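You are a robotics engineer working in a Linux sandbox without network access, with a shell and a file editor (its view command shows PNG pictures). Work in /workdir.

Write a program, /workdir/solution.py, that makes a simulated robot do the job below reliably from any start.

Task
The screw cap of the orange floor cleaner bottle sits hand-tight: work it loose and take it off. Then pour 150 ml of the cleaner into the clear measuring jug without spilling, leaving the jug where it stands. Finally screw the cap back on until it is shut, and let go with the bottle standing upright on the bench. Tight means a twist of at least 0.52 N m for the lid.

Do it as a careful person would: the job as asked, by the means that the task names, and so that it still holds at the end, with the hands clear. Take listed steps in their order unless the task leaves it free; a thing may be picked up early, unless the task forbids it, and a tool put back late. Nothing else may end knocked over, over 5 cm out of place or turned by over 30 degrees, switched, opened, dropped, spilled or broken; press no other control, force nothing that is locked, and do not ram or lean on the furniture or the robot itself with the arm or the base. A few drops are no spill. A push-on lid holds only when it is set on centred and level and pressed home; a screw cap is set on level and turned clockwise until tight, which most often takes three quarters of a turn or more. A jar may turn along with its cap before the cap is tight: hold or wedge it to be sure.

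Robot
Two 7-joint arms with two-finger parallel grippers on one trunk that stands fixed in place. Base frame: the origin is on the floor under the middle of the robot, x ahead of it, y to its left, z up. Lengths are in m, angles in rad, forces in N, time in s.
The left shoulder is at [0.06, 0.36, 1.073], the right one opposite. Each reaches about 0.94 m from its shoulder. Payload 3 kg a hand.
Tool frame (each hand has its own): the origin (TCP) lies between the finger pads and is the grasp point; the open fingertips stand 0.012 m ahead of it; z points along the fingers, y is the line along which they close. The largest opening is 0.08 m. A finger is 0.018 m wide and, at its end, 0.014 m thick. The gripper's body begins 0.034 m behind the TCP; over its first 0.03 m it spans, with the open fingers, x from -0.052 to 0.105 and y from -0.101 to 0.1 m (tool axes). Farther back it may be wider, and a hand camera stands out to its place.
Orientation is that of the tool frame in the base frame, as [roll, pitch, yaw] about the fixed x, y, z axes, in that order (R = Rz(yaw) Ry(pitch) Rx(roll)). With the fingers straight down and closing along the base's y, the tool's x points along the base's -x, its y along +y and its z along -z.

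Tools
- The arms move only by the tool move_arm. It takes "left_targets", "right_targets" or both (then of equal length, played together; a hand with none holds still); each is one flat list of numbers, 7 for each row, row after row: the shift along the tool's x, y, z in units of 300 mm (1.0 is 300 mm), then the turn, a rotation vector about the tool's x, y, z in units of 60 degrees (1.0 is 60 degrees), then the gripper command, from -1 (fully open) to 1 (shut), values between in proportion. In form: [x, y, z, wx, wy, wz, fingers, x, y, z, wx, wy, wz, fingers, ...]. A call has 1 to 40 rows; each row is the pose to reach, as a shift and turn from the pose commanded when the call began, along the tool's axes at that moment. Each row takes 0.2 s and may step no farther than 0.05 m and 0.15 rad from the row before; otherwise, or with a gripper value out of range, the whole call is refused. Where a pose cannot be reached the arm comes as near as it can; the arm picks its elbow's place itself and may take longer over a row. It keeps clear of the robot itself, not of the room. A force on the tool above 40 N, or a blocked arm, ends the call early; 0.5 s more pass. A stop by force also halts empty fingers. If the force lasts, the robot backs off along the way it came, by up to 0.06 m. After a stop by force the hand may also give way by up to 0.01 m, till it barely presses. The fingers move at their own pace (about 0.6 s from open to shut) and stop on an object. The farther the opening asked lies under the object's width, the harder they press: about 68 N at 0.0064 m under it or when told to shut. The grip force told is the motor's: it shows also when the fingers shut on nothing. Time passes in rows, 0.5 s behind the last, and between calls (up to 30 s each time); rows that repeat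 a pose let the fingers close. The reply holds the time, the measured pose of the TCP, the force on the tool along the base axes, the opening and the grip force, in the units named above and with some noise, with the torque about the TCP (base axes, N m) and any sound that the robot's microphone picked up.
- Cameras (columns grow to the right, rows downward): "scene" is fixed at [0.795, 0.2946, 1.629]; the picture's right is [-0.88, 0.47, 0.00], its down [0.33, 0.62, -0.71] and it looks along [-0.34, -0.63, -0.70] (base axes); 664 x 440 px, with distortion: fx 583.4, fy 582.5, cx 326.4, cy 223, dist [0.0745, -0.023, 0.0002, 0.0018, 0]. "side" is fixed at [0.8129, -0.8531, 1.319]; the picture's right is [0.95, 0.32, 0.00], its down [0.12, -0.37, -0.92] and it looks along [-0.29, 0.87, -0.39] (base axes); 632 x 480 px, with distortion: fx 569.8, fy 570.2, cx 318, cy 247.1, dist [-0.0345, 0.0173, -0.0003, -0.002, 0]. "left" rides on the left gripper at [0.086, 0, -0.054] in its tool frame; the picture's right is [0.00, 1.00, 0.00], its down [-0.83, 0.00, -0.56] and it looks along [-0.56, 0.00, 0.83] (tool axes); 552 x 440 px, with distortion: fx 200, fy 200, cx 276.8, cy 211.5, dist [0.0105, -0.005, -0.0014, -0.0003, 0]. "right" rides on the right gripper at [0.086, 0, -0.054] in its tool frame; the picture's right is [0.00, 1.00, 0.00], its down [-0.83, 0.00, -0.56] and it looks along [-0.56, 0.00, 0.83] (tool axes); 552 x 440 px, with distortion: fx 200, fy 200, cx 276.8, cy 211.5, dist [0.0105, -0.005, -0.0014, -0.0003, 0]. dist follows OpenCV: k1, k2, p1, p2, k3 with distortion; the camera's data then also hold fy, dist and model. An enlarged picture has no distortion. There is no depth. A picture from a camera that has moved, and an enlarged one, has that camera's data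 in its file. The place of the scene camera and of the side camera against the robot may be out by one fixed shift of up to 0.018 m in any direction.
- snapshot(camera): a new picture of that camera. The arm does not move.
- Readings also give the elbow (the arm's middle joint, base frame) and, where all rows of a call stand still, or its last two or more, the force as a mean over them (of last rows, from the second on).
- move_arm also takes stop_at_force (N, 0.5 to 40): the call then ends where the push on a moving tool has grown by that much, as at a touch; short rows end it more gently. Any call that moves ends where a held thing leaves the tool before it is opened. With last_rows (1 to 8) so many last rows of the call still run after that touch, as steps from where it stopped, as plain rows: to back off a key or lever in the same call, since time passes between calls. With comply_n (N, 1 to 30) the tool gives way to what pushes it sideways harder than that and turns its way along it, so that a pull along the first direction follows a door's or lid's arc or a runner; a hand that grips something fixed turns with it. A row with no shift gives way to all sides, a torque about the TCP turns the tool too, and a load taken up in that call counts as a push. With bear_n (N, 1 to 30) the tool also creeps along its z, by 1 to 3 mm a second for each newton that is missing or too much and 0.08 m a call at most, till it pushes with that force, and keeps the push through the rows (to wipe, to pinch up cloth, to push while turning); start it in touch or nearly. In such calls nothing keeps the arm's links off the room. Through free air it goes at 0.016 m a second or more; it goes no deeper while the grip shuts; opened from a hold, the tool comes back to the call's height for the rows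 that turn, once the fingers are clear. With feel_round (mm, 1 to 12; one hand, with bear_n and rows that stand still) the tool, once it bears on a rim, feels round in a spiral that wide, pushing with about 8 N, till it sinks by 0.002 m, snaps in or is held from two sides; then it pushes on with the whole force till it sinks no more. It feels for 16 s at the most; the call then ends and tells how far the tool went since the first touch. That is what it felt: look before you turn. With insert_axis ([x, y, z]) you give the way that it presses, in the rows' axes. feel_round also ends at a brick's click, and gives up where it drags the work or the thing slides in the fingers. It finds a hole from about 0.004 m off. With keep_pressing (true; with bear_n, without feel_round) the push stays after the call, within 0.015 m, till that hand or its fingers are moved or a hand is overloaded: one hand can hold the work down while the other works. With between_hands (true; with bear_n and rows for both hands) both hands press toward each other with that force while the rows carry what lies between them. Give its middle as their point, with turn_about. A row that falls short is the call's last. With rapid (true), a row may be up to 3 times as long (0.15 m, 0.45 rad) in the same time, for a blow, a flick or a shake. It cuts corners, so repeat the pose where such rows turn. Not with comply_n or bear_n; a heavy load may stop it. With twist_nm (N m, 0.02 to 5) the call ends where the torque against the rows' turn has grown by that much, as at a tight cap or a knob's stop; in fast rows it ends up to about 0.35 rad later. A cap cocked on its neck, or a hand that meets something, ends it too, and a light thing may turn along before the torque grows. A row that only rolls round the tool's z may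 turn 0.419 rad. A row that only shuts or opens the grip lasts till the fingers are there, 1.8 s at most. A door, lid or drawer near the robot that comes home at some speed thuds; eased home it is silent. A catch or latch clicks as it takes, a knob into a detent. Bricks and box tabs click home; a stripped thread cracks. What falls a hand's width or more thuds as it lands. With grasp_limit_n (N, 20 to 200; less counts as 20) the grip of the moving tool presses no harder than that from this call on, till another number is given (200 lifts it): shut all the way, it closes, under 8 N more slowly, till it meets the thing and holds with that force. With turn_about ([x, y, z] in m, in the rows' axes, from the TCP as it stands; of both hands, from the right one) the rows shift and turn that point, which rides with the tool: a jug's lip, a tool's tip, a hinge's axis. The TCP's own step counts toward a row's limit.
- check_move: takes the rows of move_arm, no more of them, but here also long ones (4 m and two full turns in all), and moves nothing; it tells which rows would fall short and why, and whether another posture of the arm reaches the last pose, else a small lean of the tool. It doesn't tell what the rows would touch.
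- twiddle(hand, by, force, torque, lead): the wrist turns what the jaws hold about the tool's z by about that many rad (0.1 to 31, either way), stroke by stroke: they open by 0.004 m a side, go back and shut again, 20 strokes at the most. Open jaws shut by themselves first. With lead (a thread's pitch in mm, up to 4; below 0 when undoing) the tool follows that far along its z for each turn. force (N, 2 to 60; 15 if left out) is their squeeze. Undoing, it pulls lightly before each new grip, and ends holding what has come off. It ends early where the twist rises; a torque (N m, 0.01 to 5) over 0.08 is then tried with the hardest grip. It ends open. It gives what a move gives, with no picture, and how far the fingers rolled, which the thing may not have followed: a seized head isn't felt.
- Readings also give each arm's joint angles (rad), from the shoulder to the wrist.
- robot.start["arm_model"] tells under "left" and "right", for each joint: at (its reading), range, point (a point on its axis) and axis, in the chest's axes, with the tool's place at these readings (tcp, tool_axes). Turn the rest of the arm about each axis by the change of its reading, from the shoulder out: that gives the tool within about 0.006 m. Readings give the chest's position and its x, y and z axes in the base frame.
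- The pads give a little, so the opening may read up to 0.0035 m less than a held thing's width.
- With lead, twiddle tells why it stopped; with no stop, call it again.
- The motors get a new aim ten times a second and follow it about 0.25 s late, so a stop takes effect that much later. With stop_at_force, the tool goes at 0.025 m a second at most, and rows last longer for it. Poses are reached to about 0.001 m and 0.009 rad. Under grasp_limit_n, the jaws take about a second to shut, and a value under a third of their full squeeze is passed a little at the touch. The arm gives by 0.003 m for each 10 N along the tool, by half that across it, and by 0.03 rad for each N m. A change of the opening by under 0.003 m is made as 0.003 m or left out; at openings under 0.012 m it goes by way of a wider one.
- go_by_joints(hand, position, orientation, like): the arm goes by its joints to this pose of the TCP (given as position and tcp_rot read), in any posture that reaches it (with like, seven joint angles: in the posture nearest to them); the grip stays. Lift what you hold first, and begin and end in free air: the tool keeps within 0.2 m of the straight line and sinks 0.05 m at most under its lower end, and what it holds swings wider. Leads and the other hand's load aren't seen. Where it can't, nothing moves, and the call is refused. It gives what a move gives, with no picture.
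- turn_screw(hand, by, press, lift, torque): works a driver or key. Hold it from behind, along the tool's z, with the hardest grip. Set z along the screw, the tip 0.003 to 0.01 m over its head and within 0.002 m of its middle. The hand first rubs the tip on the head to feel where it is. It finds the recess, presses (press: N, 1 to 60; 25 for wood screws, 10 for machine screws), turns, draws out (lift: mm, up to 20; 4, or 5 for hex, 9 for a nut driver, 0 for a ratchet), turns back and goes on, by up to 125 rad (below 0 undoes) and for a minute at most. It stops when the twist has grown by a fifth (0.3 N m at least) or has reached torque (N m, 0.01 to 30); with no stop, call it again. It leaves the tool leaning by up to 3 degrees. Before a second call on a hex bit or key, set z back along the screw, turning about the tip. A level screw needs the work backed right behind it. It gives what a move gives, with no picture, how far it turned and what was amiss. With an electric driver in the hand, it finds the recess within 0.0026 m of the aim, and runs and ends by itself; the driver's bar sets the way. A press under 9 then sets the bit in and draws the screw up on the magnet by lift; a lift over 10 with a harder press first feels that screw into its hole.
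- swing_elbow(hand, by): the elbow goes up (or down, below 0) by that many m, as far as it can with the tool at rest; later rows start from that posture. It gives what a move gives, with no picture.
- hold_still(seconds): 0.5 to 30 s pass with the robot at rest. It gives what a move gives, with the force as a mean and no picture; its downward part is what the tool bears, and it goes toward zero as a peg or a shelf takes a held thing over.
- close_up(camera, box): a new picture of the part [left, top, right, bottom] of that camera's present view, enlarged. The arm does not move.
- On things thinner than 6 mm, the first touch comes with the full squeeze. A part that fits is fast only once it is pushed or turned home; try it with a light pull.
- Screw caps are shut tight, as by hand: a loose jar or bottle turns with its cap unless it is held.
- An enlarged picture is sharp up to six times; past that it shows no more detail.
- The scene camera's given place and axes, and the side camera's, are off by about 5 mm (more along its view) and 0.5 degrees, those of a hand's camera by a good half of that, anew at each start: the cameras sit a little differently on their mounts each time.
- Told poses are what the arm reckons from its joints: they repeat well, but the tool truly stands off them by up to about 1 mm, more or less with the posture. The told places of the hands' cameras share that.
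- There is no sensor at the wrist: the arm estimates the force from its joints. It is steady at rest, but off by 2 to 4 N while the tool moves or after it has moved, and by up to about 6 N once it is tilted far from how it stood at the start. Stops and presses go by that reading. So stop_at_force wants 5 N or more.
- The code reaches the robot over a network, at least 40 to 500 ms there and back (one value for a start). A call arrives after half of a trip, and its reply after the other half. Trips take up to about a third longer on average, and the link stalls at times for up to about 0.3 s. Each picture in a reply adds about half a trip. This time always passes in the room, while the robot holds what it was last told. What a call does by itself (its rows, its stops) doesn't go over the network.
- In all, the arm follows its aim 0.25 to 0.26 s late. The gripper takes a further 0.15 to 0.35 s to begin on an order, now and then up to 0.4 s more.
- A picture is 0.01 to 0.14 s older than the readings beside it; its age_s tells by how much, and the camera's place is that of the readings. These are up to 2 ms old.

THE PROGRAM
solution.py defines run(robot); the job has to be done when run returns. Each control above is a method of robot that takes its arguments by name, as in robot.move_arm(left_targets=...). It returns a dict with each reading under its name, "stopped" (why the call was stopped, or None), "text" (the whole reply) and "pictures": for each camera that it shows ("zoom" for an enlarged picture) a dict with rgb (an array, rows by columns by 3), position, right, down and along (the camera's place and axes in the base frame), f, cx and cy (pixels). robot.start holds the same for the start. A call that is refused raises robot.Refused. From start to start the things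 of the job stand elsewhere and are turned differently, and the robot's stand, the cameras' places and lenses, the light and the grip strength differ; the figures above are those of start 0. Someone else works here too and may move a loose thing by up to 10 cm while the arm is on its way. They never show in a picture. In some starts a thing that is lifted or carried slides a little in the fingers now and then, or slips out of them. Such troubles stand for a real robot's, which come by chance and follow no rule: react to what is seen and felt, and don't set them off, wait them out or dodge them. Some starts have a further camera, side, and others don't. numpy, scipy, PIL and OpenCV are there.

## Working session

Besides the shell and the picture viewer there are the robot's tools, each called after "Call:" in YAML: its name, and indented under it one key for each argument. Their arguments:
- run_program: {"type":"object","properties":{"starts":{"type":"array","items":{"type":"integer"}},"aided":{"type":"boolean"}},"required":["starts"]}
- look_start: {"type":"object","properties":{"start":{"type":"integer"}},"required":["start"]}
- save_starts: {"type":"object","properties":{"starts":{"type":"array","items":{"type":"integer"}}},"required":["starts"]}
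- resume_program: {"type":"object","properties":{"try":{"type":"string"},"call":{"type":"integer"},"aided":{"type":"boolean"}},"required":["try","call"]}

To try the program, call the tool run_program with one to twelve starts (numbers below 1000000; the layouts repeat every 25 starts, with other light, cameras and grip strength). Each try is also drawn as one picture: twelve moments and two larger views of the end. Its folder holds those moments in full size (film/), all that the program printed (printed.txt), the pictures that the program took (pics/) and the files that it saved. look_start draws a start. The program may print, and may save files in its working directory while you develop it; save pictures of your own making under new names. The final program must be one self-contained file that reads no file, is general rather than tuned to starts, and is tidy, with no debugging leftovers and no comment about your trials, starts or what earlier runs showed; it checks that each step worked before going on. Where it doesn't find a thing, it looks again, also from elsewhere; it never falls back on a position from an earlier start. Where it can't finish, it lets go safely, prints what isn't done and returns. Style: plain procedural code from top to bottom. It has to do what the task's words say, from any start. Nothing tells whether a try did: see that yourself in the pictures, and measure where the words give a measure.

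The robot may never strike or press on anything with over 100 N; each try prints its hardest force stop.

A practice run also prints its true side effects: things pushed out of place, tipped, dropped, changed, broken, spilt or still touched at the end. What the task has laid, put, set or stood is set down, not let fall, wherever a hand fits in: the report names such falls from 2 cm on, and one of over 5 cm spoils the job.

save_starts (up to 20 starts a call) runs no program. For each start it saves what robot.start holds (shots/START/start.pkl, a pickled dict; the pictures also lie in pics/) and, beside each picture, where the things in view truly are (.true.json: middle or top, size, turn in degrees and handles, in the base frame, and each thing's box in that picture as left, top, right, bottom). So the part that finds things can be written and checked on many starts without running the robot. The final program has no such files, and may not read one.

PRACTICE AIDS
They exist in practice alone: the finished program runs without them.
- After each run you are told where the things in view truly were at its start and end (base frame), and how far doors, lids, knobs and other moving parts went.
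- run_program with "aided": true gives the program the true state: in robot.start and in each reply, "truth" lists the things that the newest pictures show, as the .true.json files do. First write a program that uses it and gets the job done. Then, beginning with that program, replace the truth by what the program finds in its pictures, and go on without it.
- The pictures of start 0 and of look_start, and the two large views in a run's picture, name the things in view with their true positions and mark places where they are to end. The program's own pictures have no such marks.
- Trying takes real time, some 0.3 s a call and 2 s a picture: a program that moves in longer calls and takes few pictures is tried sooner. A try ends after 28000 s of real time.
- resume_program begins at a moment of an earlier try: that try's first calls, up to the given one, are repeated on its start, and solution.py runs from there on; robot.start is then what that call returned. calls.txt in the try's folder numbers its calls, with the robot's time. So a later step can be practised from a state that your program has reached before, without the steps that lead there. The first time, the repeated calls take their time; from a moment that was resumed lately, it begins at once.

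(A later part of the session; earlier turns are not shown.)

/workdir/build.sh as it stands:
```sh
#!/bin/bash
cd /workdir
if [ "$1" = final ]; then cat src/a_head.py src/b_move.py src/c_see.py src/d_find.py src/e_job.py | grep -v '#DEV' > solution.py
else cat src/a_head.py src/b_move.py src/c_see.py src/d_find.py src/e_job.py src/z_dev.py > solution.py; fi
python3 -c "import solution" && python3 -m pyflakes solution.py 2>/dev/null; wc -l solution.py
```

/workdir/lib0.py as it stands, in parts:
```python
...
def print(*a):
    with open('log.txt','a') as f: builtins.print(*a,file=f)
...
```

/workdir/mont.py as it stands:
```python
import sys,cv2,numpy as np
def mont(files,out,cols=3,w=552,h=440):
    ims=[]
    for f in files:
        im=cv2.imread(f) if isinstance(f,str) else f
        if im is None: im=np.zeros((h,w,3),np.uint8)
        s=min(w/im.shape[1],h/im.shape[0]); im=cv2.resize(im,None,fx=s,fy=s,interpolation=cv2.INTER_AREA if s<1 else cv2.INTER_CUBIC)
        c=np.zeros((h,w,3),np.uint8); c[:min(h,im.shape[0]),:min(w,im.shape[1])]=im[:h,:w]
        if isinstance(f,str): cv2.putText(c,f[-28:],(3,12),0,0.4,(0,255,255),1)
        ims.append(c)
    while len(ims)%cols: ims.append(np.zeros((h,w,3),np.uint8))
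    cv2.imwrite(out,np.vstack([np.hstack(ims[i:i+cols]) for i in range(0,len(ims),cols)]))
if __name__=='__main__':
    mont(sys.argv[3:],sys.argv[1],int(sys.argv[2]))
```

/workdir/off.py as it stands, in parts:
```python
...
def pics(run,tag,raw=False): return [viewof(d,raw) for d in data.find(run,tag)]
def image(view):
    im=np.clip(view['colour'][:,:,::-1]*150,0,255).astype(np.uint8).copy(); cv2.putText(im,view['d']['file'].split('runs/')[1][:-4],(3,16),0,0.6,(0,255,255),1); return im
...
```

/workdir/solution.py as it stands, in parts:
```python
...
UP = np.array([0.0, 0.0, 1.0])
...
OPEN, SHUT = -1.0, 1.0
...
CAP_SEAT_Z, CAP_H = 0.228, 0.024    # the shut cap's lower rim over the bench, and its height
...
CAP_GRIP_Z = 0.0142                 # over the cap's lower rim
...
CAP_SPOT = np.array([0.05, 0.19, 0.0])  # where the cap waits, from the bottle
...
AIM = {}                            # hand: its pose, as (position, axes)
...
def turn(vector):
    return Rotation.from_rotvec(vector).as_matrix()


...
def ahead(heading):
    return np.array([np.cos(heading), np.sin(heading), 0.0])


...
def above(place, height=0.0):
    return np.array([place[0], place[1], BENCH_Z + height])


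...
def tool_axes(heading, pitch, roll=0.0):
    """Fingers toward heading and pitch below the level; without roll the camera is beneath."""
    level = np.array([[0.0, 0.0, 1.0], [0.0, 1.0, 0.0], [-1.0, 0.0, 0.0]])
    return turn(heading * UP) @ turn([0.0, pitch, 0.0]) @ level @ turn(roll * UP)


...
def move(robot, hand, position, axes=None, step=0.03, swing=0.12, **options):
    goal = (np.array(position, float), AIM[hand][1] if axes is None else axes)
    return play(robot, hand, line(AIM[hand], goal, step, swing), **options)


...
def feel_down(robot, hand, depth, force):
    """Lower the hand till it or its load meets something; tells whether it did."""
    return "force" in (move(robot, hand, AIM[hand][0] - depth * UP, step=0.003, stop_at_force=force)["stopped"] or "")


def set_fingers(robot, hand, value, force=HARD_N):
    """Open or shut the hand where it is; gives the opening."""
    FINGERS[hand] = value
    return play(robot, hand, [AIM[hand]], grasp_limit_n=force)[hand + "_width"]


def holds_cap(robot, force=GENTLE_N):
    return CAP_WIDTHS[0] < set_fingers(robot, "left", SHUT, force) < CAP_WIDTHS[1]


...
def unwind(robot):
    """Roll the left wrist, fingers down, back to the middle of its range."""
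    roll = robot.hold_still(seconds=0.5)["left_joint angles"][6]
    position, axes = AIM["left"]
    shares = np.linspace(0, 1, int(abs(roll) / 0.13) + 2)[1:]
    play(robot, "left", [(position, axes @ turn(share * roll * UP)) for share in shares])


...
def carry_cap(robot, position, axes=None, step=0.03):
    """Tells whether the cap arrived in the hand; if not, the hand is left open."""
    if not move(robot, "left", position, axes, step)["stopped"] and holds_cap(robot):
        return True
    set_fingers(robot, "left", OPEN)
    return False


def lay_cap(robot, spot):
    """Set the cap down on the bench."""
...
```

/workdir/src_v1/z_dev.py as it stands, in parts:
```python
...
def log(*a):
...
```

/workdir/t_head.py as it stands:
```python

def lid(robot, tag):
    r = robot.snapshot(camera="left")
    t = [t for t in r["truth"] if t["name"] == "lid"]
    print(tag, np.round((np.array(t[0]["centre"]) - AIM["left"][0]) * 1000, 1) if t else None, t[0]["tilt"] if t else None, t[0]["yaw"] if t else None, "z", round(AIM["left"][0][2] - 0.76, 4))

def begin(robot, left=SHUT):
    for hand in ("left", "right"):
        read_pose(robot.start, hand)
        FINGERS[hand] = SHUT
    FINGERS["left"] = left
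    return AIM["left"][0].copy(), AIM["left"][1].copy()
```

Call:
resume_program:
  try: "018_start17"
  call: 57
  aided: true

```text
start 17: the program ran to its end; ended at 115 s after 5 calls; force stops 0; side effects: floor cleaner is still touched; floor cleaner/cap is still touched; picture: runs/021_start17/film.png
truly, at the start (base frame, m): floor cleaner bottle middle [0.788, 0.337, 0.884], turned -18.0 degrees; measuring jug middle [0.739, 0.068, 0.832], turned 115.0 degrees
truly, at the end (base frame, m): floor cleaner bottle middle [0.689, 0.231, 0.884], turned 0.0 degrees; measuring jug middle [0.739, 0.068, 0.832], turned 115.0 degrees; lid middle [0.76, 0.423, 0.798], turned 127.0 degrees; returned shampoo bottle middle [0.915, 0.435, 0.85], turned -90.0 degrees; returned shampoo flip lid middle [0.915, 0.435, 0.945], turned to -0.0 degrees (shut 0.0, open 150.0); hand scanner middle [0.99, 0.19, 0.844], turned 90.0 degrees; scanner trigger middle [0.992, 0.19, 0.866], slid to -0.0 (shut 0.0, open 0.005); ticket printer middle [1.049, 0.555, 0.802], turned -90.0 degrees; printer lid middle [1.099, 0.555, 0.859], turned to -0.0 degrees (shut 0.0, open 105.0)
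truly, parts that move: returned shampoo flip lid turns from 0 (shut) to 150 (open) degrees: -0 at the start, -0 to -0 on the way, -0 at the end; scanner trigger slides from 0 (shut) to 5 (open) mm: -0 at the start, -0 to -0 on the way, -0 at the end; printer lid turns from 0 (shut) to 105 (open) degrees: -0 at the start, -0 to -0 on the way, -0 at the end
held [-0.2 -0.7 -3.7] 1 127.0 z 0.0407
0.0521
open [ 5.8  0.3 -2.6] 4 127.0 z 0.0406
0.08
open [19.8  1.3 -2.6] 3 127.0 z 0.0406
```

Call:
resume_program:
  try: "018_start17"
  call: 50
  aided: true

```text
start 17: the program ran to its end; ended at 101 s after 5 calls; force stops 0; side effects: floor cleaner is still touched; floor cleaner/cap is still touched; picture: runs/022_start17/film.png
truly, at the start (base frame, m): floor cleaner bottle middle [0.788, 0.337, 0.884], turned -18.0 degrees; measuring jug middle [0.739, 0.068, 0.832], turned 115.0 degrees
truly, at the end (base frame, m): floor cleaner bottle middle [0.689, 0.231, 0.884], turned 0.0 degrees; measuring jug middle [0.739, 0.068, 0.832], turned 115.0 degrees; lid middle [0.669, 0.23, 1.032], turned -51.0 degrees; returned shampoo flip lid middle [0.915, 0.435, 0.945], turned to -0.0 degrees (shut 0.0, open 150.0); hand scanner middle [0.99, 0.19, 0.844], turned 90.0 degrees; returned shampoo bottle middle [0.915, 0.435, 0.85], turned -90.0 degrees; scanner trigger middle [0.992, 0.19, 0.866], slid to -0.0 (shut 0.0, open 0.005)
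truly, parts that move: returned shampoo flip lid turns from 0 (shut) to 150 (open) degrees: -0 at the start, -0 to -0 on the way, -0 at the end; scanner trigger slides from 0 (shut) to 5 (open) mm: -0 at the start, -0 to -0 on the way, -0 at the end; printer lid turns from 0 (shut) to 105 (open) degrees: -0 at the start, -0 to -0 on the way, -0 at the end
held [ 0.   0.1 -3.9] 1 -51.0 z 0.2749
0.0521
open [-6.9  0.1 -2.8] 3 -51.0 z 0.2748
0.08
open [-19.9  -2.   -2.9] 3 -51.0 z 0.2749
```

```bash
cd /workdir && grep twiddle runs/018_start8/calls.txt; ./build.sh && cat t_head.py >> solution.py && cat >> solution.py <<'E'

def run(robot):
    p0, R0 = begin(robot)
    lid(robot, "held")
    print(set_fingers(robot, "left", OPEN)); lid(robot, "open")
    move(robot, "left", above(p0, CAP_SEAT_Z + 0.004 + CAP_GRIP_Z), step=0.005)
    print(holds_cap(robot)); lid(robot, "again")
    print(carry_cap(robot, above(p0, 0.275), step=0.006))
    unwind(robot)
    lay_cap(robot, above(p0) + CAP_SPOT)
    lid(robot, "laid")
E
```

```text
48 92.7 s twiddle
1130 solution.py
```

Call:
resume_program:
  try: "018_start17"
  call: 48
  aided: true

```text
start 17: the program ran to its end; ended at 125 s after 18 calls; force stops 0; side effects: floor cleaner is still touched; picture: runs/023_start17/film.png
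truly, at the start (base frame, m): floor cleaner bottle middle [0.788, 0.337, 0.884], turned -18.0 degrees; measuring jug middle [0.739, 0.068, 0.832], turned 115.0 degrees
truly, at the end (base frame, m): floor cleaner bottle middle [0.689, 0.231, 0.885], turned 0.0 degrees; measuring jug middle [0.739, 0.068, 0.832], turned 115.0 degrees; lid middle [0.739, 0.42, 0.772], turned 131.0 degrees; returned shampoo bottle middle [0.915, 0.435, 0.85], turned -90.0 degrees; returned shampoo flip lid middle [0.915, 0.435, 0.945], turned to -0.0 degrees (shut 0.0, open 150.0); hand scanner middle [0.99, 0.19, 0.844], turned 90.0 degrees; scanner trigger middle [0.992, 0.19, 0.866], slid to -0.0 (shut 0.0, open 0.005); ticket printer middle [1.049, 0.555, 0.802], turned -90.0 degrees; printer lid middle [1.099, 0.555, 0.859], turned to -0.0 degrees (shut 0.0, open 105.0)
truly, parts that move: returned shampoo flip lid turns from 0 (shut) to 150 (open) degrees: -0 at the start, -0 to -0 on the way, -0 at the end; scanner trigger slides from 0 (shut) to 5 (open) mm: -0 at the start, -0 to -0 on the way, -0 at the end; printer lid turns from 0 (shut) to 105 (open) degrees: -0 at the start, -0 to -0 on the way, -0 at the end
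held [-0.5 -0.2 -3.2] 0 -51.0 z 0.2512
0.0794
open [-19.6  -2.   -1.5] 8 -51.0 z 0.2515
True
again [-0.4  1.  -2.8] 1 -47.0 z 0.2458
True
laid [  0.5  -1.1 -88. ] 0 131.0 z 0.1
```

```bash
cd /workdir && ./build.sh && cat t_head.py >> solution.py && cat >> solution.py <<'E'

def run(robot):
    p0, R0 = begin(robot)
    set_fingers(robot, "left", OPEN); lid(robot, "open")
    for lean, sweep in ((0.0, 0.02), (0.3, 0.0), (0.3, 0.02), (0.3, -0.02)):
        move(robot, "left", p0 + 0.015 * UP, R0 @ turn([0, -lean, 0]))
        feel_down(robot, "left", 0.018, 5); lid(robot, "pressed %.1f" % lean)
        move(robot, "left", AIM["left"][0] + sweep * R0[:, 0], step=0.005); lid(robot, "swept %.2f" % sweep)
        move(robot, "left", AIM["left"][0] + 0.03 * UP, R0); lid(robot, "up")
        t = [t for t in robot.snapshot(camera="left")["truth"] if t["name"] == "lid"][0]
        if t["centre"][2] < 0.78: break
E
```

```text
1130 solution.py
```

Call:
resume_program:
  try: "018_start17"
  call: 58
  aided: true

```text
start 17: the program ran to its end; ended at 133 s after 18 calls; force stops 0; side effects: floor cleaner is still touched; picture: runs/024_start17/film.png
truly, at the start (base frame, m): floor cleaner bottle middle [0.788, 0.337, 0.884], turned -18.0 degrees; measuring jug middle [0.739, 0.068, 0.832], turned 115.0 degrees
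truly, at the end (base frame, m): floor cleaner bottle middle [0.689, 0.231, 0.884], turned 0.0 degrees; measuring jug middle [0.739, 0.068, 0.832], turned 115.0 degrees; lid middle [0.756, 0.417, 0.772], turned 129.0 degrees; returned shampoo bottle middle [0.915, 0.435, 0.85], turned -90.0 degrees; returned shampoo flip lid middle [0.915, 0.435, 0.945], turned to -0.0 degrees (shut 0.0, open 150.0); hand scanner middle [0.99, 0.19, 0.844], turned 90.0 degrees; scanner trigger middle [0.992, 0.19, 0.866], slid to -0.0 (shut 0.0, open 0.005); ticket printer middle [1.049, 0.555, 0.802], turned -90.0 degrees; printer lid middle [1.099, 0.555, 0.859], turned to -0.0 degrees (shut 0.0, open 105.0)
truly, parts that move: returned shampoo flip lid turns from 0 (shut) to 150 (open) degrees: -0 at the start, -0 to -0 on the way, -0 at the end; scanner trigger slides from 0 (shut) to 5 (open) mm: -0 at the start, -0 to -0 on the way, -0 at the end; printer lid turns from 0 (shut) to 105 (open) degrees: -0 at the start, -0 to -0 on the way, -0 at the end
open [19.8  0.5 -2.1] 5 127.0 z 0.0161
pressed 0.0 [20.   0.8 -2.7] 2 127.0 z 0.0157
swept 0.02 [20.   0.6 -3.7] 1 127.0 z 0.0157
up [20.6  0.9 -3.3] 1 127.0 z 0.0453
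pressed 0.3 [15.6 -4.8 -2.7] 0 129.0 z 0.0147
swept 0.00 [15.6 -4.8 -2.7] 0 129.0 z 0.0147
up [ 15.1  -4.5 -32. ] 0 129.0 z 0.044
```

Call:
resume_program:
  try: "018_start8"
  call: 58
  aided: true

```text
start 8: the program ran to its end; ended at 135 s after 26 calls; force stops 0; side effects: floor cleaner is still touched; picture: runs/025_start8/film.png
truly, at the start (base frame, m): floor cleaner bottle middle [0.655, 0.32, 0.884], turned -121.0 degrees; measuring jug middle [0.635, -0.225, 0.832], turned -172.0 degrees; lid middle [0.655, 0.32, 0.999], turned -121.0 degrees
truly, at the end (base frame, m): floor cleaner bottle middle [0.645, 0.098, 0.884], turned 180.0 degrees; measuring jug middle [0.635, -0.225, 0.832], turned -172.0 degrees; lid middle [0.714, 0.298, 0.772], turned -62.0 degrees; returned shampoo bottle middle [0.865, 0.435, 0.85], turned -90.0 degrees; returned shampoo flip lid middle [0.865, 0.435, 0.945], turned to -0.0 degrees (shut 0.0, open 150.0); hand scanner middle [0.94, 0.19, 0.844], turned 90.0 degrees; scanner trigger middle [0.942, 0.19, 0.866], slid to -0.0 (shut 0.0, open 0.005); ticket printer middle [0.999, 0.555, 0.802], turned -90.0 degrees; price checker middle [1.09, 0.36, 0.86], turned -70.0 degrees; printer lid middle [1.049, 0.555, 0.859], turned to -0.0 degrees (shut 0.0, open 105.0)
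truly, parts that move: blue shampoo flip lid turns from 0 (shut) to 150 (open) degrees: -0 at the start, -0 to -0 on the way, -0 at the end; returned shampoo flip lid turns from 0 (shut) to 150 (open) degrees: -0 at the start, -0 to -0 on the way, -0 at the end; scanner trigger slides from 0 (shut) to 5 (open) mm: -0 at the start, -0 to -0 on the way, -0 at the end; printer power key slides from 0 (shut) to 2 (open) mm: -0 at the start, -0 to -0 on the way, -0 at the end; printer lid turns from 0 (shut) to 105 (open) degrees: -0 at the start, -0 to -0 on the way, -0 at the end; check scale tare button slides from 0 (shut) to 2 (open) mm: -0 at the start, -0 to -0 on the way, -0 at the end
open [20.7 -1.5 -2.7] 4 -61.0 z 0.0157
pressed 0.0 [20.4 -2.  -2.7] 2 -61.0 z 0.0157
swept 0.02 [20.6 -2.  -2.7] 3 -61.0 z 0.0157
up [21.3 -2.  -2.9] 2 -61.0 z 0.0449
pressed 0.3 [20.3 -1.9  0. ] 19 -61.0 z 0.018
swept 0.00 [20.1 -2.5 -1.1] 18 -61.0 z 0.0181
up [20.4 -2.4 -2.5] 2 -61.0 z 0.0475
pressed 0.3 [20.7 -3.  -1.4] 18 -61.0 z 0.0184
swept 0.02 [19.8 -9.7 -6.3] 0 -62.0 z 0.0183
up [ 20.  -10.  -36.4] 0 -62.0 z 0.0484
```

Call:
resume_program:
  try: "014_start5"
  call: 75
  aided: true

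```text
start 5: the program ran to its end; ended at 163 s after 26 calls; force stops 0; side effects: floor cleaner is still touched; picture: runs/026_start5/film.png
truly, at the start (base frame, m): floor cleaner bottle middle [0.724, -0.037, 0.884], turned 110.0 degrees; measuring jug middle [0.835, -0.227, 0.832], turned -5.0 degrees; lid middle [0.724, -0.037, 0.999], turned 110.0 degrees
truly, at the end (base frame, m): floor cleaner bottle middle [0.737, 0.096, 0.884], turned 178.0 degrees; measuring jug middle [0.835, -0.227, 0.832], turned -5.0 degrees; lid middle [0.768, 0.291, 0.772], turned -57.0 degrees; returned shampoo bottle middle [0.965, 0.385, 0.85], turned -90.0 degrees; returned shampoo flip lid middle [0.965, 0.385, 0.945], turned to -0.0 degrees (shut 0.0, open 150.0); hand scanner middle [1.04, 0.14, 0.844], turned 90.0 degrees; scanner trigger middle [1.042, 0.14, 0.866], slid to -0.0 (shut 0.0, open 0.005); ticket printer middle [1.099, 0.505, 0.802], turned -90.0 degrees; price checker middle [1.19, 0.31, 0.86], turned -70.0 degrees; shampoo bottle middle [1.103, -0.03, 0.784], turned -90.0 degrees; printer lid middle [1.149, 0.505, 0.859], turned to -0.0 degrees (shut 0.0, open 105.0)
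truly, parts that move: scanner trigger slides from 0 (shut) to 5 (open) mm: -0 at the start, -0 to -0 on the way, -0 at the end; returned shampoo flip lid turns from 0 (shut) to 150 (open) degrees: -0 at the start, -0 to -0 on the way, -0 at the end; printer lid turns from 0 (shut) to 105 (open) degrees: -0 at the start, -0 to -0 on the way, -0 at the end
open [-19.8  -1.5  -1. ] 4 -54.0 z 0.015
pressed 0.0 [-19.9  -1.8  -1.3] 4 -53.0 z 0.0143
swept 0.02 [-19.6  -1.5  -1.8] 4 -53.0 z 0.0148
up [-19.2  -2.4  -1.5] 4 -53.0 z 0.0445
pressed 0.3 [-19.4  -1.2  -0.6] 18 -52.0 z 0.0176
swept 0.00 [-19.4  -1.3  -0.6] 18 -52.0 z 0.0176
up [-19.5  -2.5  -0.6] 3 -54.0 z 0.0476
pressed 0.3 [-19.4  -1.7  -0.6] 18 -52.0 z 0.0176
swept 0.02 [-18.  -14.3  -6.5] 0 -57.0 z 0.0185
up [-17.5 -14.2 -36.5] 0 -57.0 z 0.0485
```

```bash
cd /workdir && python3 - <<'E'
import glob,re
for r in sorted(glob.glob('runs/01[248]_*')):
    out=[];w=None;last=None
    for l in open(r+'/log.txt'):
        if l[0]=='R':
            w=re.search(r'w=([\d.]+)',l).group(1); t=re.search(r't=(\d+)',l).group(1)
            if w!=last and float(w)<0.07: out.append('t%s:w%s'%(t,w[3:]))
            last=w
        m=re.match(r'# \d+ grip \[(.*?)\] \[(.*?)\]',l)
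        if m:
            g=eval(m.group(1)); a=eval(m.group(2))
            if abs(a[1])>0.04 or not any('(' in o for o in out): out.append('(x%.0f z%.0f r%.0f)'%(g[0]*1000,g[2]*1000,a[1]*57))
    print(r[5:],' '.join(out))
E
```

```text
012_start0 t49:w583 (x-25 z100 r0) t115:w588 t123:w583 t125:w591 t132:w583 t134:w578 (x-26 z99 r2) (x-27 z97 r2) t144:w571 (x-28 z97 r2) t253:w559 (x-36 z98 r8) t265:w583
012_start3 t51:w582 (x-25 z100 r0) t118:w579 t265:w582
012_start4 t51:w588 (x-20 z100 r-0) t120:w582 t125:w578 t198:w575 t222:w569 (x-28 z100 r4) t247:w582 t339:w567 (x-30 z100 r4) t346:w582
014_start11 t52:w598 (x-18 z101 r0) t121:w595 t125:w588 (x-22 z100 r2) t145:w578 (x-27 z100 r3) t214:w575 (x-28 z101 r3) t258:w585
014_start5 t74:w580 (x-27 z100 r-0) t155:w572 t166:w562 (x-35 z100 r6)
014_start6 t47:w585 (x-22 z101 r0) t126:w581 t212:w577 t261:w581
014_start7 t52:w588 (x-21 z101 r-0) t212:w586 t262:w582
014_start8 t53:w592 (x-20 z101 r-0) t121:w590 t125:w603 (x-16 z121 r3)
014_start9 t52:w580 (x-26 z100 r0) t160:w584
018_start1 t59:w581 (x-24 z101 r0) t147:w573 (x-31 z99 r4) (x-41 z111 r-11)
018_start17 t53:w586 (x-22 z101 r0) (x-26 z102 r-3) t200:w583 (x-23 z99 r9) t311:w583
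018_start18 t56:w592 (x-20 z100 r0) t222:w589 t295:w582
018_start2 t71:w583 (x-24 z101 r-1) t268:w583
018_start21 t47:w580 (x-25 z100 r0) t121:w572 (x-30 z100 r3) t129:w560 (x-41 z99 r11) t148:w000
018_start5 t72:w580 (x-26 z100 r0) t169:w572 t263:w565 t303:w583
018_start8 t54:w590 (x-20 z101 r0) t214:w576 t227:w568 t282:w583
018_start9 t52:w582 (x-25 z99 r1) t190:w580 t262:w582
```

```bash
cd /workdir && grep -E " 11[3-7]\.[0-9] s" runs/018_start21/calls.txt; ./build.sh && cat t_head.py >> solution.py && cat >> solution.py <<'E'

def bot(robot):
    t = [t for t in robot.snapshot(camera="left")["truth"] if t["name"] == "floor cleaner bottle"][0]
    return np.array(t["centre"]), t

def run(robot):
    begin(robot, OPEN)
    print(bot(robot)[1])
    for force, depth, pitch in ((200, 0.023, 0.07), (20, 0.023, 0.07), (200, 0.0165, 0.0), (20, 0.0165, 0.0), (35, 0.0165, 0.0), (200, 0.023, 0.07)):
        set_fingers(robot, "right", OPEN)
        c, t = bot(robot)
        if t["tilt"] > 3: print("fallen"); return
        yaw = np.radians((t["yaw"] + 90) % 180 - 90)
        move(robot, "right", above(c, 0.1) - depth * ahead(yaw), tool_axes(yaw, pitch, np.pi), step=0.01)
        w = set_fingers(robot, "right", SHUT, force)
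        out = "N%d d%.1f w%.1f:" % (force, depth * 1000, w * 1000)
        home = above([0.665, 0.1], 0.135)
        move(robot, "right", AIM["right"][0] + 0.035 * UP, step=0.01)
        for leg in range(6):
            r = move(robot, "right", home + [0, -0.22 * (leg % 2 == 0), 0], tool_axes(0, pitch, np.pi), step=0.025)
            c, t = bot(robot)
            d = (c - AIM["right"][0]) * 1000
            out += " | w%.1f x%.0f z%.0f t%s" % (r["right_width"] * 1000, d[0], d[2], t["tilt"])
            if r["stopped"] or t["tilt"] > 8 or d[2] < 0: out += " " + str(r["stopped"]); break
        print(out)
        feel_down(robot, "right", 0.04, 8)
E
```

```text
62 114.7 s move_arm
63 116.3 s move_arm
64 117.1 s move_arm
65 117.2 s close_up
1130 solution.py
```

Call:
resume_program:
  try: "018_start21"
  call: 62
  aided: true

```text
start 21: the program ran to its end; ended at 305 s after 109 calls; force stops 0; side effects: floor cleaner is still touched; picture: runs/027_start21/film.png
truly, at the start (base frame, m): floor cleaner bottle middle [0.774, 0.116, 0.884], turned 149.0 degrees; measuring jug middle [0.693, -0.5, 0.832], turned -87.0 degrees; lid middle [0.774, 0.116, 0.999], turned 149.0 degrees; returned shampoo flip lid middle [0.915, 0.385, 0.945], turned to -0.0 degrees (shut 0.0, open 150.0)
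truly, at the end (base frame, m): floor cleaner bottle middle [0.698, 0.1, 0.887], turned -180.0 degrees; measuring jug middle [0.693, -0.5, 0.832], turned -87.0 degrees; lid middle [0.739, 0.287, 0.772], turned -60.0 degrees; returned shampoo flip lid middle [0.915, 0.385, 0.945], turned to -0.0 degrees (shut 0.0, open 150.0); hand scanner middle [0.99, 0.14, 0.844], turned 90.0 degrees; scanner trigger middle [0.992, 0.14, 0.866], slid to -0.0 (shut 0.0, open 0.005); returned shampoo bottle middle [0.915, 0.385, 0.85], turned -90.0 degrees; shampoo bottle middle [1.053, -0.03, 0.784], turned -90.0 degrees; print key middle [0.995, 0.459, 0.846], slid to -0.0 (shut 0.0, open 0.002)
truly, parts that move: returned shampoo flip lid turns from 0 (shut) to 150 (open) degrees: -0 at the start, -0 to -0 on the way, -0 at the end; scanner trigger slides from 0 (shut) to 5 (open) mm: -0 at the start, -0 to -0 on the way, -0 at the end; print key slides from 0 (shut) to 2 (open) mm: -0 at the start, -0 to -0 on the way, -0 at the end; printer power key slides from 0 (shut) to 2 (open) mm: -0 at the start, -0 to -0 on the way, -0 at the end; printer lid turns from 0 (shut) to 105 (open) degrees: -0 at the start, -0 to -0 on the way, -0 at the end; blue shampoo flip lid turns from 0 (shut) to 150 (open) degrees: -0 at the start, -0 to -0 on the way, -0 at the end
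{'name': 'floor cleaner bottle', 'centre': [0.688, 0.095, 0.884], 'size': [0.1, 0.062, 0.248], 'yaw': 173.0, 'tilt': 0, 'foot_top_z': [0.76, 1.008]}
N200 d23.0 w58.6: | w58.0 x27 z22 t2 | w58.0 x28 z22 t3 | w58.0 x28 z22 t2 | w58.0 x28 z23 t3 | w56.8 x33 z20 t6 | w56.8 x34 z20 t6
N20 d23.0 w59.0: | w59.0 x23 z24 t0 | w59.0 x24 z24 t0 | w59.0 x23 z24 t0 | w58.4 x28 z20 t3 | w58.4 x27 z20 t3 | w58.0 x30 z18 t5
N200 d16.5 w59.6: | w59.6 x17 z24 t0 | w59.6 x16 z24 t1 | w59.6 x17 z24 t1 | w59.6 x17 z24 t0 | w59.6 x16 z24 t0 | w58.6 x24 z22 t3
N20 d16.5 w60.0: | w60.0 x17 z24 t1 | w60.0 x17 z24 t1 | w59.2 x23 z19 t3 | w59.2 x23 z18 t3 | w59.2 x23 z19 t3 | w59.2 x23 z19 t3
N35 d16.5 w60.2: | w60.2 x16 z24 t0 | w60.2 x16 z24 t0 | w60.2 x16 z24 t0 | w60.2 x16 z24 t0 | w60.2 x15 z25 t0 | w60.2 x16 z24 t0
N200 d23.0 w58.4: | w58.4 x24 z24 t0 | w58.4 x24 z24 t0 | w58.4 x23 z24 t0 | w57.6 x30 z22 t3 | w56.8 x34 z20 t6 | w56.8 x34 z21 t6
```

```bash
cd /workdir && python3 - <<'E'
from off import *
ims=[]
for r in ('018_start5','018_start8','018_start17','018_start2','018_start9','018_start18'):
    for v in pics(r,'sight_cap'): ims.append(image(v))
mont(ims,'v/a.png',4,400,320)
E
```

```text
(no output)
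```

View /workdir/v/a.png

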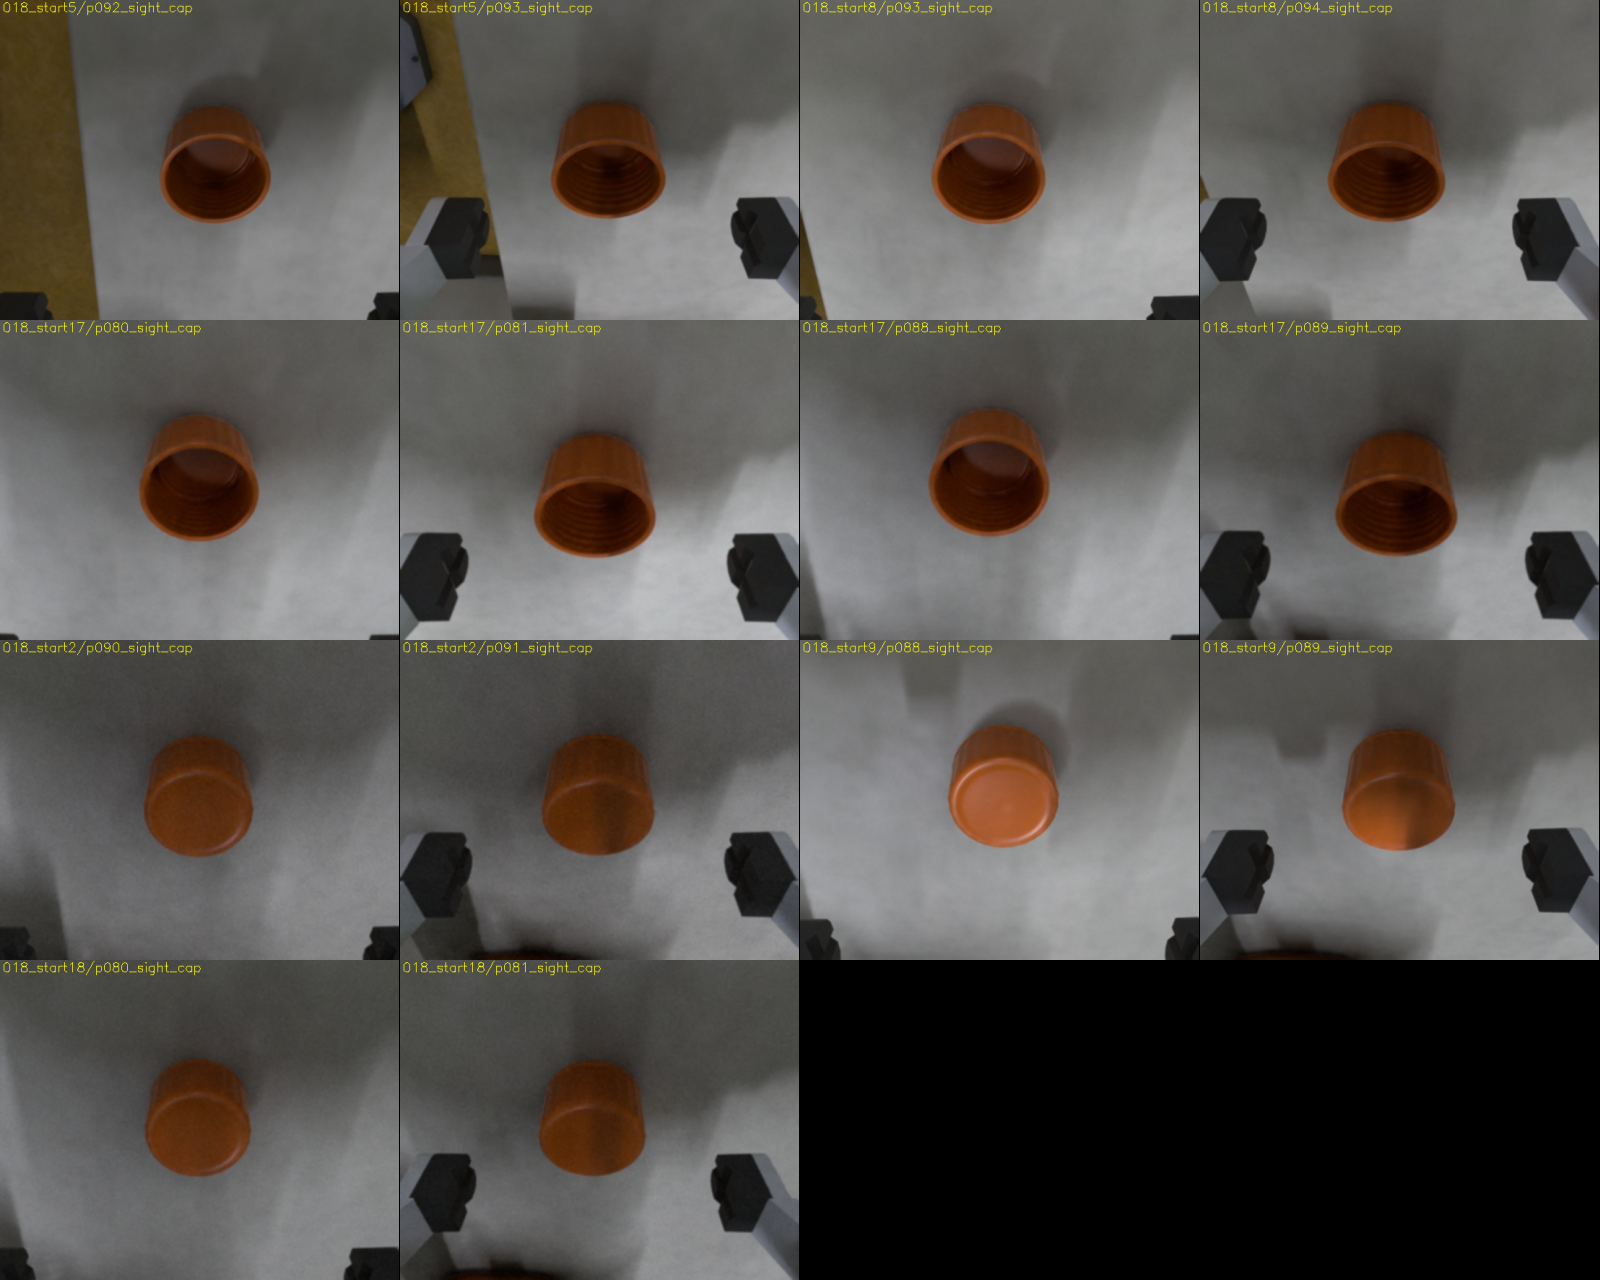

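```bash
cd /workdir && cat build.sh && cat src/a_head.py && cat src/b_move.py
```

```text
#!/bin/bash
cd /workdir
if [ "$1" = final ]; then cat src/a_head.py src/b_move.py src/c_see.py src/d_find.py src/e_job.py | grep -v '#DEV' > solution.py
else cat src/a_head.py src/b_move.py src/c_see.py src/d_find.py src/e_job.py src/z_dev.py > solution.py; fi
python3 -c "import solution" && python3 -m pyflakes solution.py 2>/dev/null; wc -l solution.py
"""Unscrew the floor cleaner's cap, pour 150 ml into the measuring jug, screw the cap back on.

The left hand stands the bottle near the bench's front edge and works the cap. The right hand
holds the bottle and pours, while the left hand's camera reads the level in the jug.
Things are found by fitting their known shapes to the hand cameras' pictures.
"""
import cv2
import numpy as np
from scipy.ndimage import map_coordinates
from scipy.spatial.transform import Rotation

DOSE_ML = 150.0
TIGHT_NM = 0.8
BENCH_Z = 0.76
UP = np.array([0.0, 0.0, 1.0])
DOWN = np.pi / 2
OPEN, SHUT = -1.0, 1.0
LEFT_SHOULDER = np.array([0.06, 0.36, BENCH_Z])
RIGHT_SHOULDER = np.array([0.06, -0.36, BENCH_Z])

# The things of the job. A profile's rows are height, two half widths and squareness.
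BODY_PROFILE = [(0.0, 0.0445, 0.0257, 2.56), (0.006, 0.0493, 0.0306, 2.56), (0.152, 0.0493, 0.0306, 2.56),
                (0.16, 0.0486, 0.0303, 2.55), (0.168, 0.0464, 0.0295, 2.53), (0.18, 0.0399, 0.0268, 2.45),
                (0.21, 0.0226, 0.0195, 2.18), (0.217, 0.018, 0.0173, 2.05), (0.224, 0.0168, 0.0168, 2)]
NECK_PROFILE = [(0.234, 0.0168, 0.0168, 2)]
CAP_PROFILE = [(0.0008, 0.0195, 0.0195, 2), (0.0233, 0.0187, 0.0187, 2)]
CAP_SEAT_Z, CAP_H = 0.228, 0.024    # the shut cap's lower rim over the bench, and its height
LIP = np.array([0.0, 0.017, 0.245])  # where the cleaner leaves the bottle, in the bottle's axes
JUG_H, JUG_FOOT_R, JUG_RIM_R = 0.145, 0.0485, 0.059
JUG_FLOOR_Z, JUG_FLOOR_R, JUG_TAPER = 0.003, 0.0474, 0.07

# Where the hands take hold, and what they read when they have.
CAP_GRIP_Z = 0.0142                 # over the cap's lower rim
BODY_GRIP = np.array([-0.023, 0.0, 0.10])
BODY_GRIP_PITCH = 0.07
CARRY_Z = 0.22                      # the open bottle's foot on its way, well over the jug
CAP_SPOT = np.array([0.05, 0.19, 0.0])  # where the cap waits, from the bottle
CAP_WIDTHS, BODY_WIDTHS = (0.034, 0.043), (0.052, 0.066)
GENTLE_N, HARD_N = 25, 200

AIM = {}                            # hand: its pose, as (position, axes)
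FINGERS = {}                        # hand: gripper value last commanded
GRIP = {}                           # hand: its pose in the frame of the bottle that it holds
CAMERA = {}                         # hand: its camera's lens, mount and colour cast


class Trouble(Exception):
    """A step that could not be done."""


# ---------------------------------------------------------------- poses and moves

def turn(vector):
    return Rotation.from_rotvec(vector).as_matrix()


def turn_between(a, b):
    """Rotation vector from axes a to axes b, in the axes a."""
    return Rotation.from_matrix(a.T @ b).as_rotvec()


def chain(a, b):
    """The pose b, given in the frame of pose a, in the frame that a is given in."""
    return a[0] + a[1] @ b[0], a[1] @ b[1]


def inverse(pose):
    return -pose[1].T @ pose[0], pose[1].T


def ahead(heading):
    return np.array([np.cos(heading), np.sin(heading), 0.0])


def heading_of(vector):
    return float(np.arctan2(vector[1], vector[0]))


def above(place, height=0.0):
    return np.array([place[0], place[1], BENCH_Z + height])


def apart(a, b):
    """Level distance between two places."""
    return float(np.hypot(a[0] - b[0], a[1] - b[1]))


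def upright(place, yaw=0.0, height=0.0):
    return above(place, height), turn(yaw * UP)


def yaw_of(pose):
    return heading_of(pose[1][:, 0])


def lean_of(pose):
    return float(np.arccos(np.clip(pose[1][2, 2], -1, 1)))


def tool_axes(heading, pitch, roll=0.0):
    """Fingers toward heading and pitch below the level; without roll the camera is beneath."""
    level = np.array([[0.0, 0.0, 1.0], [0.0, 1.0, 0.0], [-1.0, 0.0, 0.0]])
    return turn(heading * UP) @ turn([0.0, pitch, 0.0]) @ level @ turn(roll * UP)


def read_pose(reply, hand):
    AIM[hand] = (np.array(reply[hand + "_position"]),
                 Rotation.from_euler("xyz", reply[hand + "_tcp_rot"]).as_matrix())
    log(hand, reply)  #DEV
    return reply


def play(robot, hand, poses, **options):
    """Run through the poses, one row each; ends at the first stop."""
    for first in range(0, len(poses), 40):
        origin, axes = AIM[hand]
        rows = [np.r_[axes.T @ (p - origin) / 0.3, turn_between(axes, r) / (np.pi / 3), FINGERS[hand]]
                for p, r in poses[first:first + 40]]
        reply = read_pose(robot.move_arm(**{hand + "_targets": np.concatenate(rows).tolist()}, **options), hand)
        if reply["stopped"]:
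            break
    return reply


def line(start, goal, step, swing):
    """Poses from start to goal that begin and end gently."""
    spin = turn_between(start[1], goal[1])
    count = int(np.ceil(1.5 * max(np.linalg.norm(goal[0] - start[0]) / step, np.linalg.norm(spin) / swing)))
    shares = np.linspace(0.0, 1.0, max(count, 1) + 1)[1:]
    return [(start[0] + s * (goal[0] - start[0]), start[1] @ turn(s * spin))
            for s in shares ** 2 * (3 - 2 * shares)]


def move(robot, hand, position, axes=None, step=0.03, swing=0.12, **options):
    goal = (np.array(position, float), AIM[hand][1] if axes is None else axes)
    return play(robot, hand, line(AIM[hand], goal, step, swing), **options)


def travel(robot, hand, position, axes=None, step=0.04, swing=0.13):
    """A move through free air that has to arrive."""
    axes = AIM[hand][1] if axes is None else axes
    for _ in range(4):
        reply = move(robot, hand, position, axes, step, swing)
        if "force" in (reply["stopped"] or ""):
            raise Trouble(f"the {hand} hand met something on its way")
        if np.linalg.norm(AIM[hand][0] - position) < 0.004 and np.linalg.norm(turn_between(AIM[hand][1], axes)) < 0.03:
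            return reply
    raise Trouble(f"the {hand} hand does not reach {np.round(position, 2)}")


def rise(robot, hand, height, **pace):
    """Straight up to that height over the bench, if the hand is lower."""
    if AIM[hand][0][2] < BENCH_Z + height - 0.003:
        travel(robot, hand, above(AIM[hand][0], height), **pace)


def feel_down(robot, hand, depth, force):
    """Lower the hand till it or its load meets something; tells whether it did."""
    return "force" in (move(robot, hand, AIM[hand][0] - depth * UP, step=0.003, stop_at_force=force)["stopped"] or "")


def set_fingers(robot, hand, value, force=HARD_N):
    """Open or shut the hand where it is; gives the opening."""
    FINGERS[hand] = value
    return play(robot, hand, [AIM[hand]], grasp_limit_n=force)[hand + "_width"]


def holds_cap(robot, force=GENTLE_N):
    return CAP_WIDTHS[0] < set_fingers(robot, "left", SHUT, force) < CAP_WIDTHS[1]


def holds_body(robot):
    return BODY_WIDTHS[0] < set_fingers(robot, "right", SHUT) < BODY_WIDTHS[1]
```

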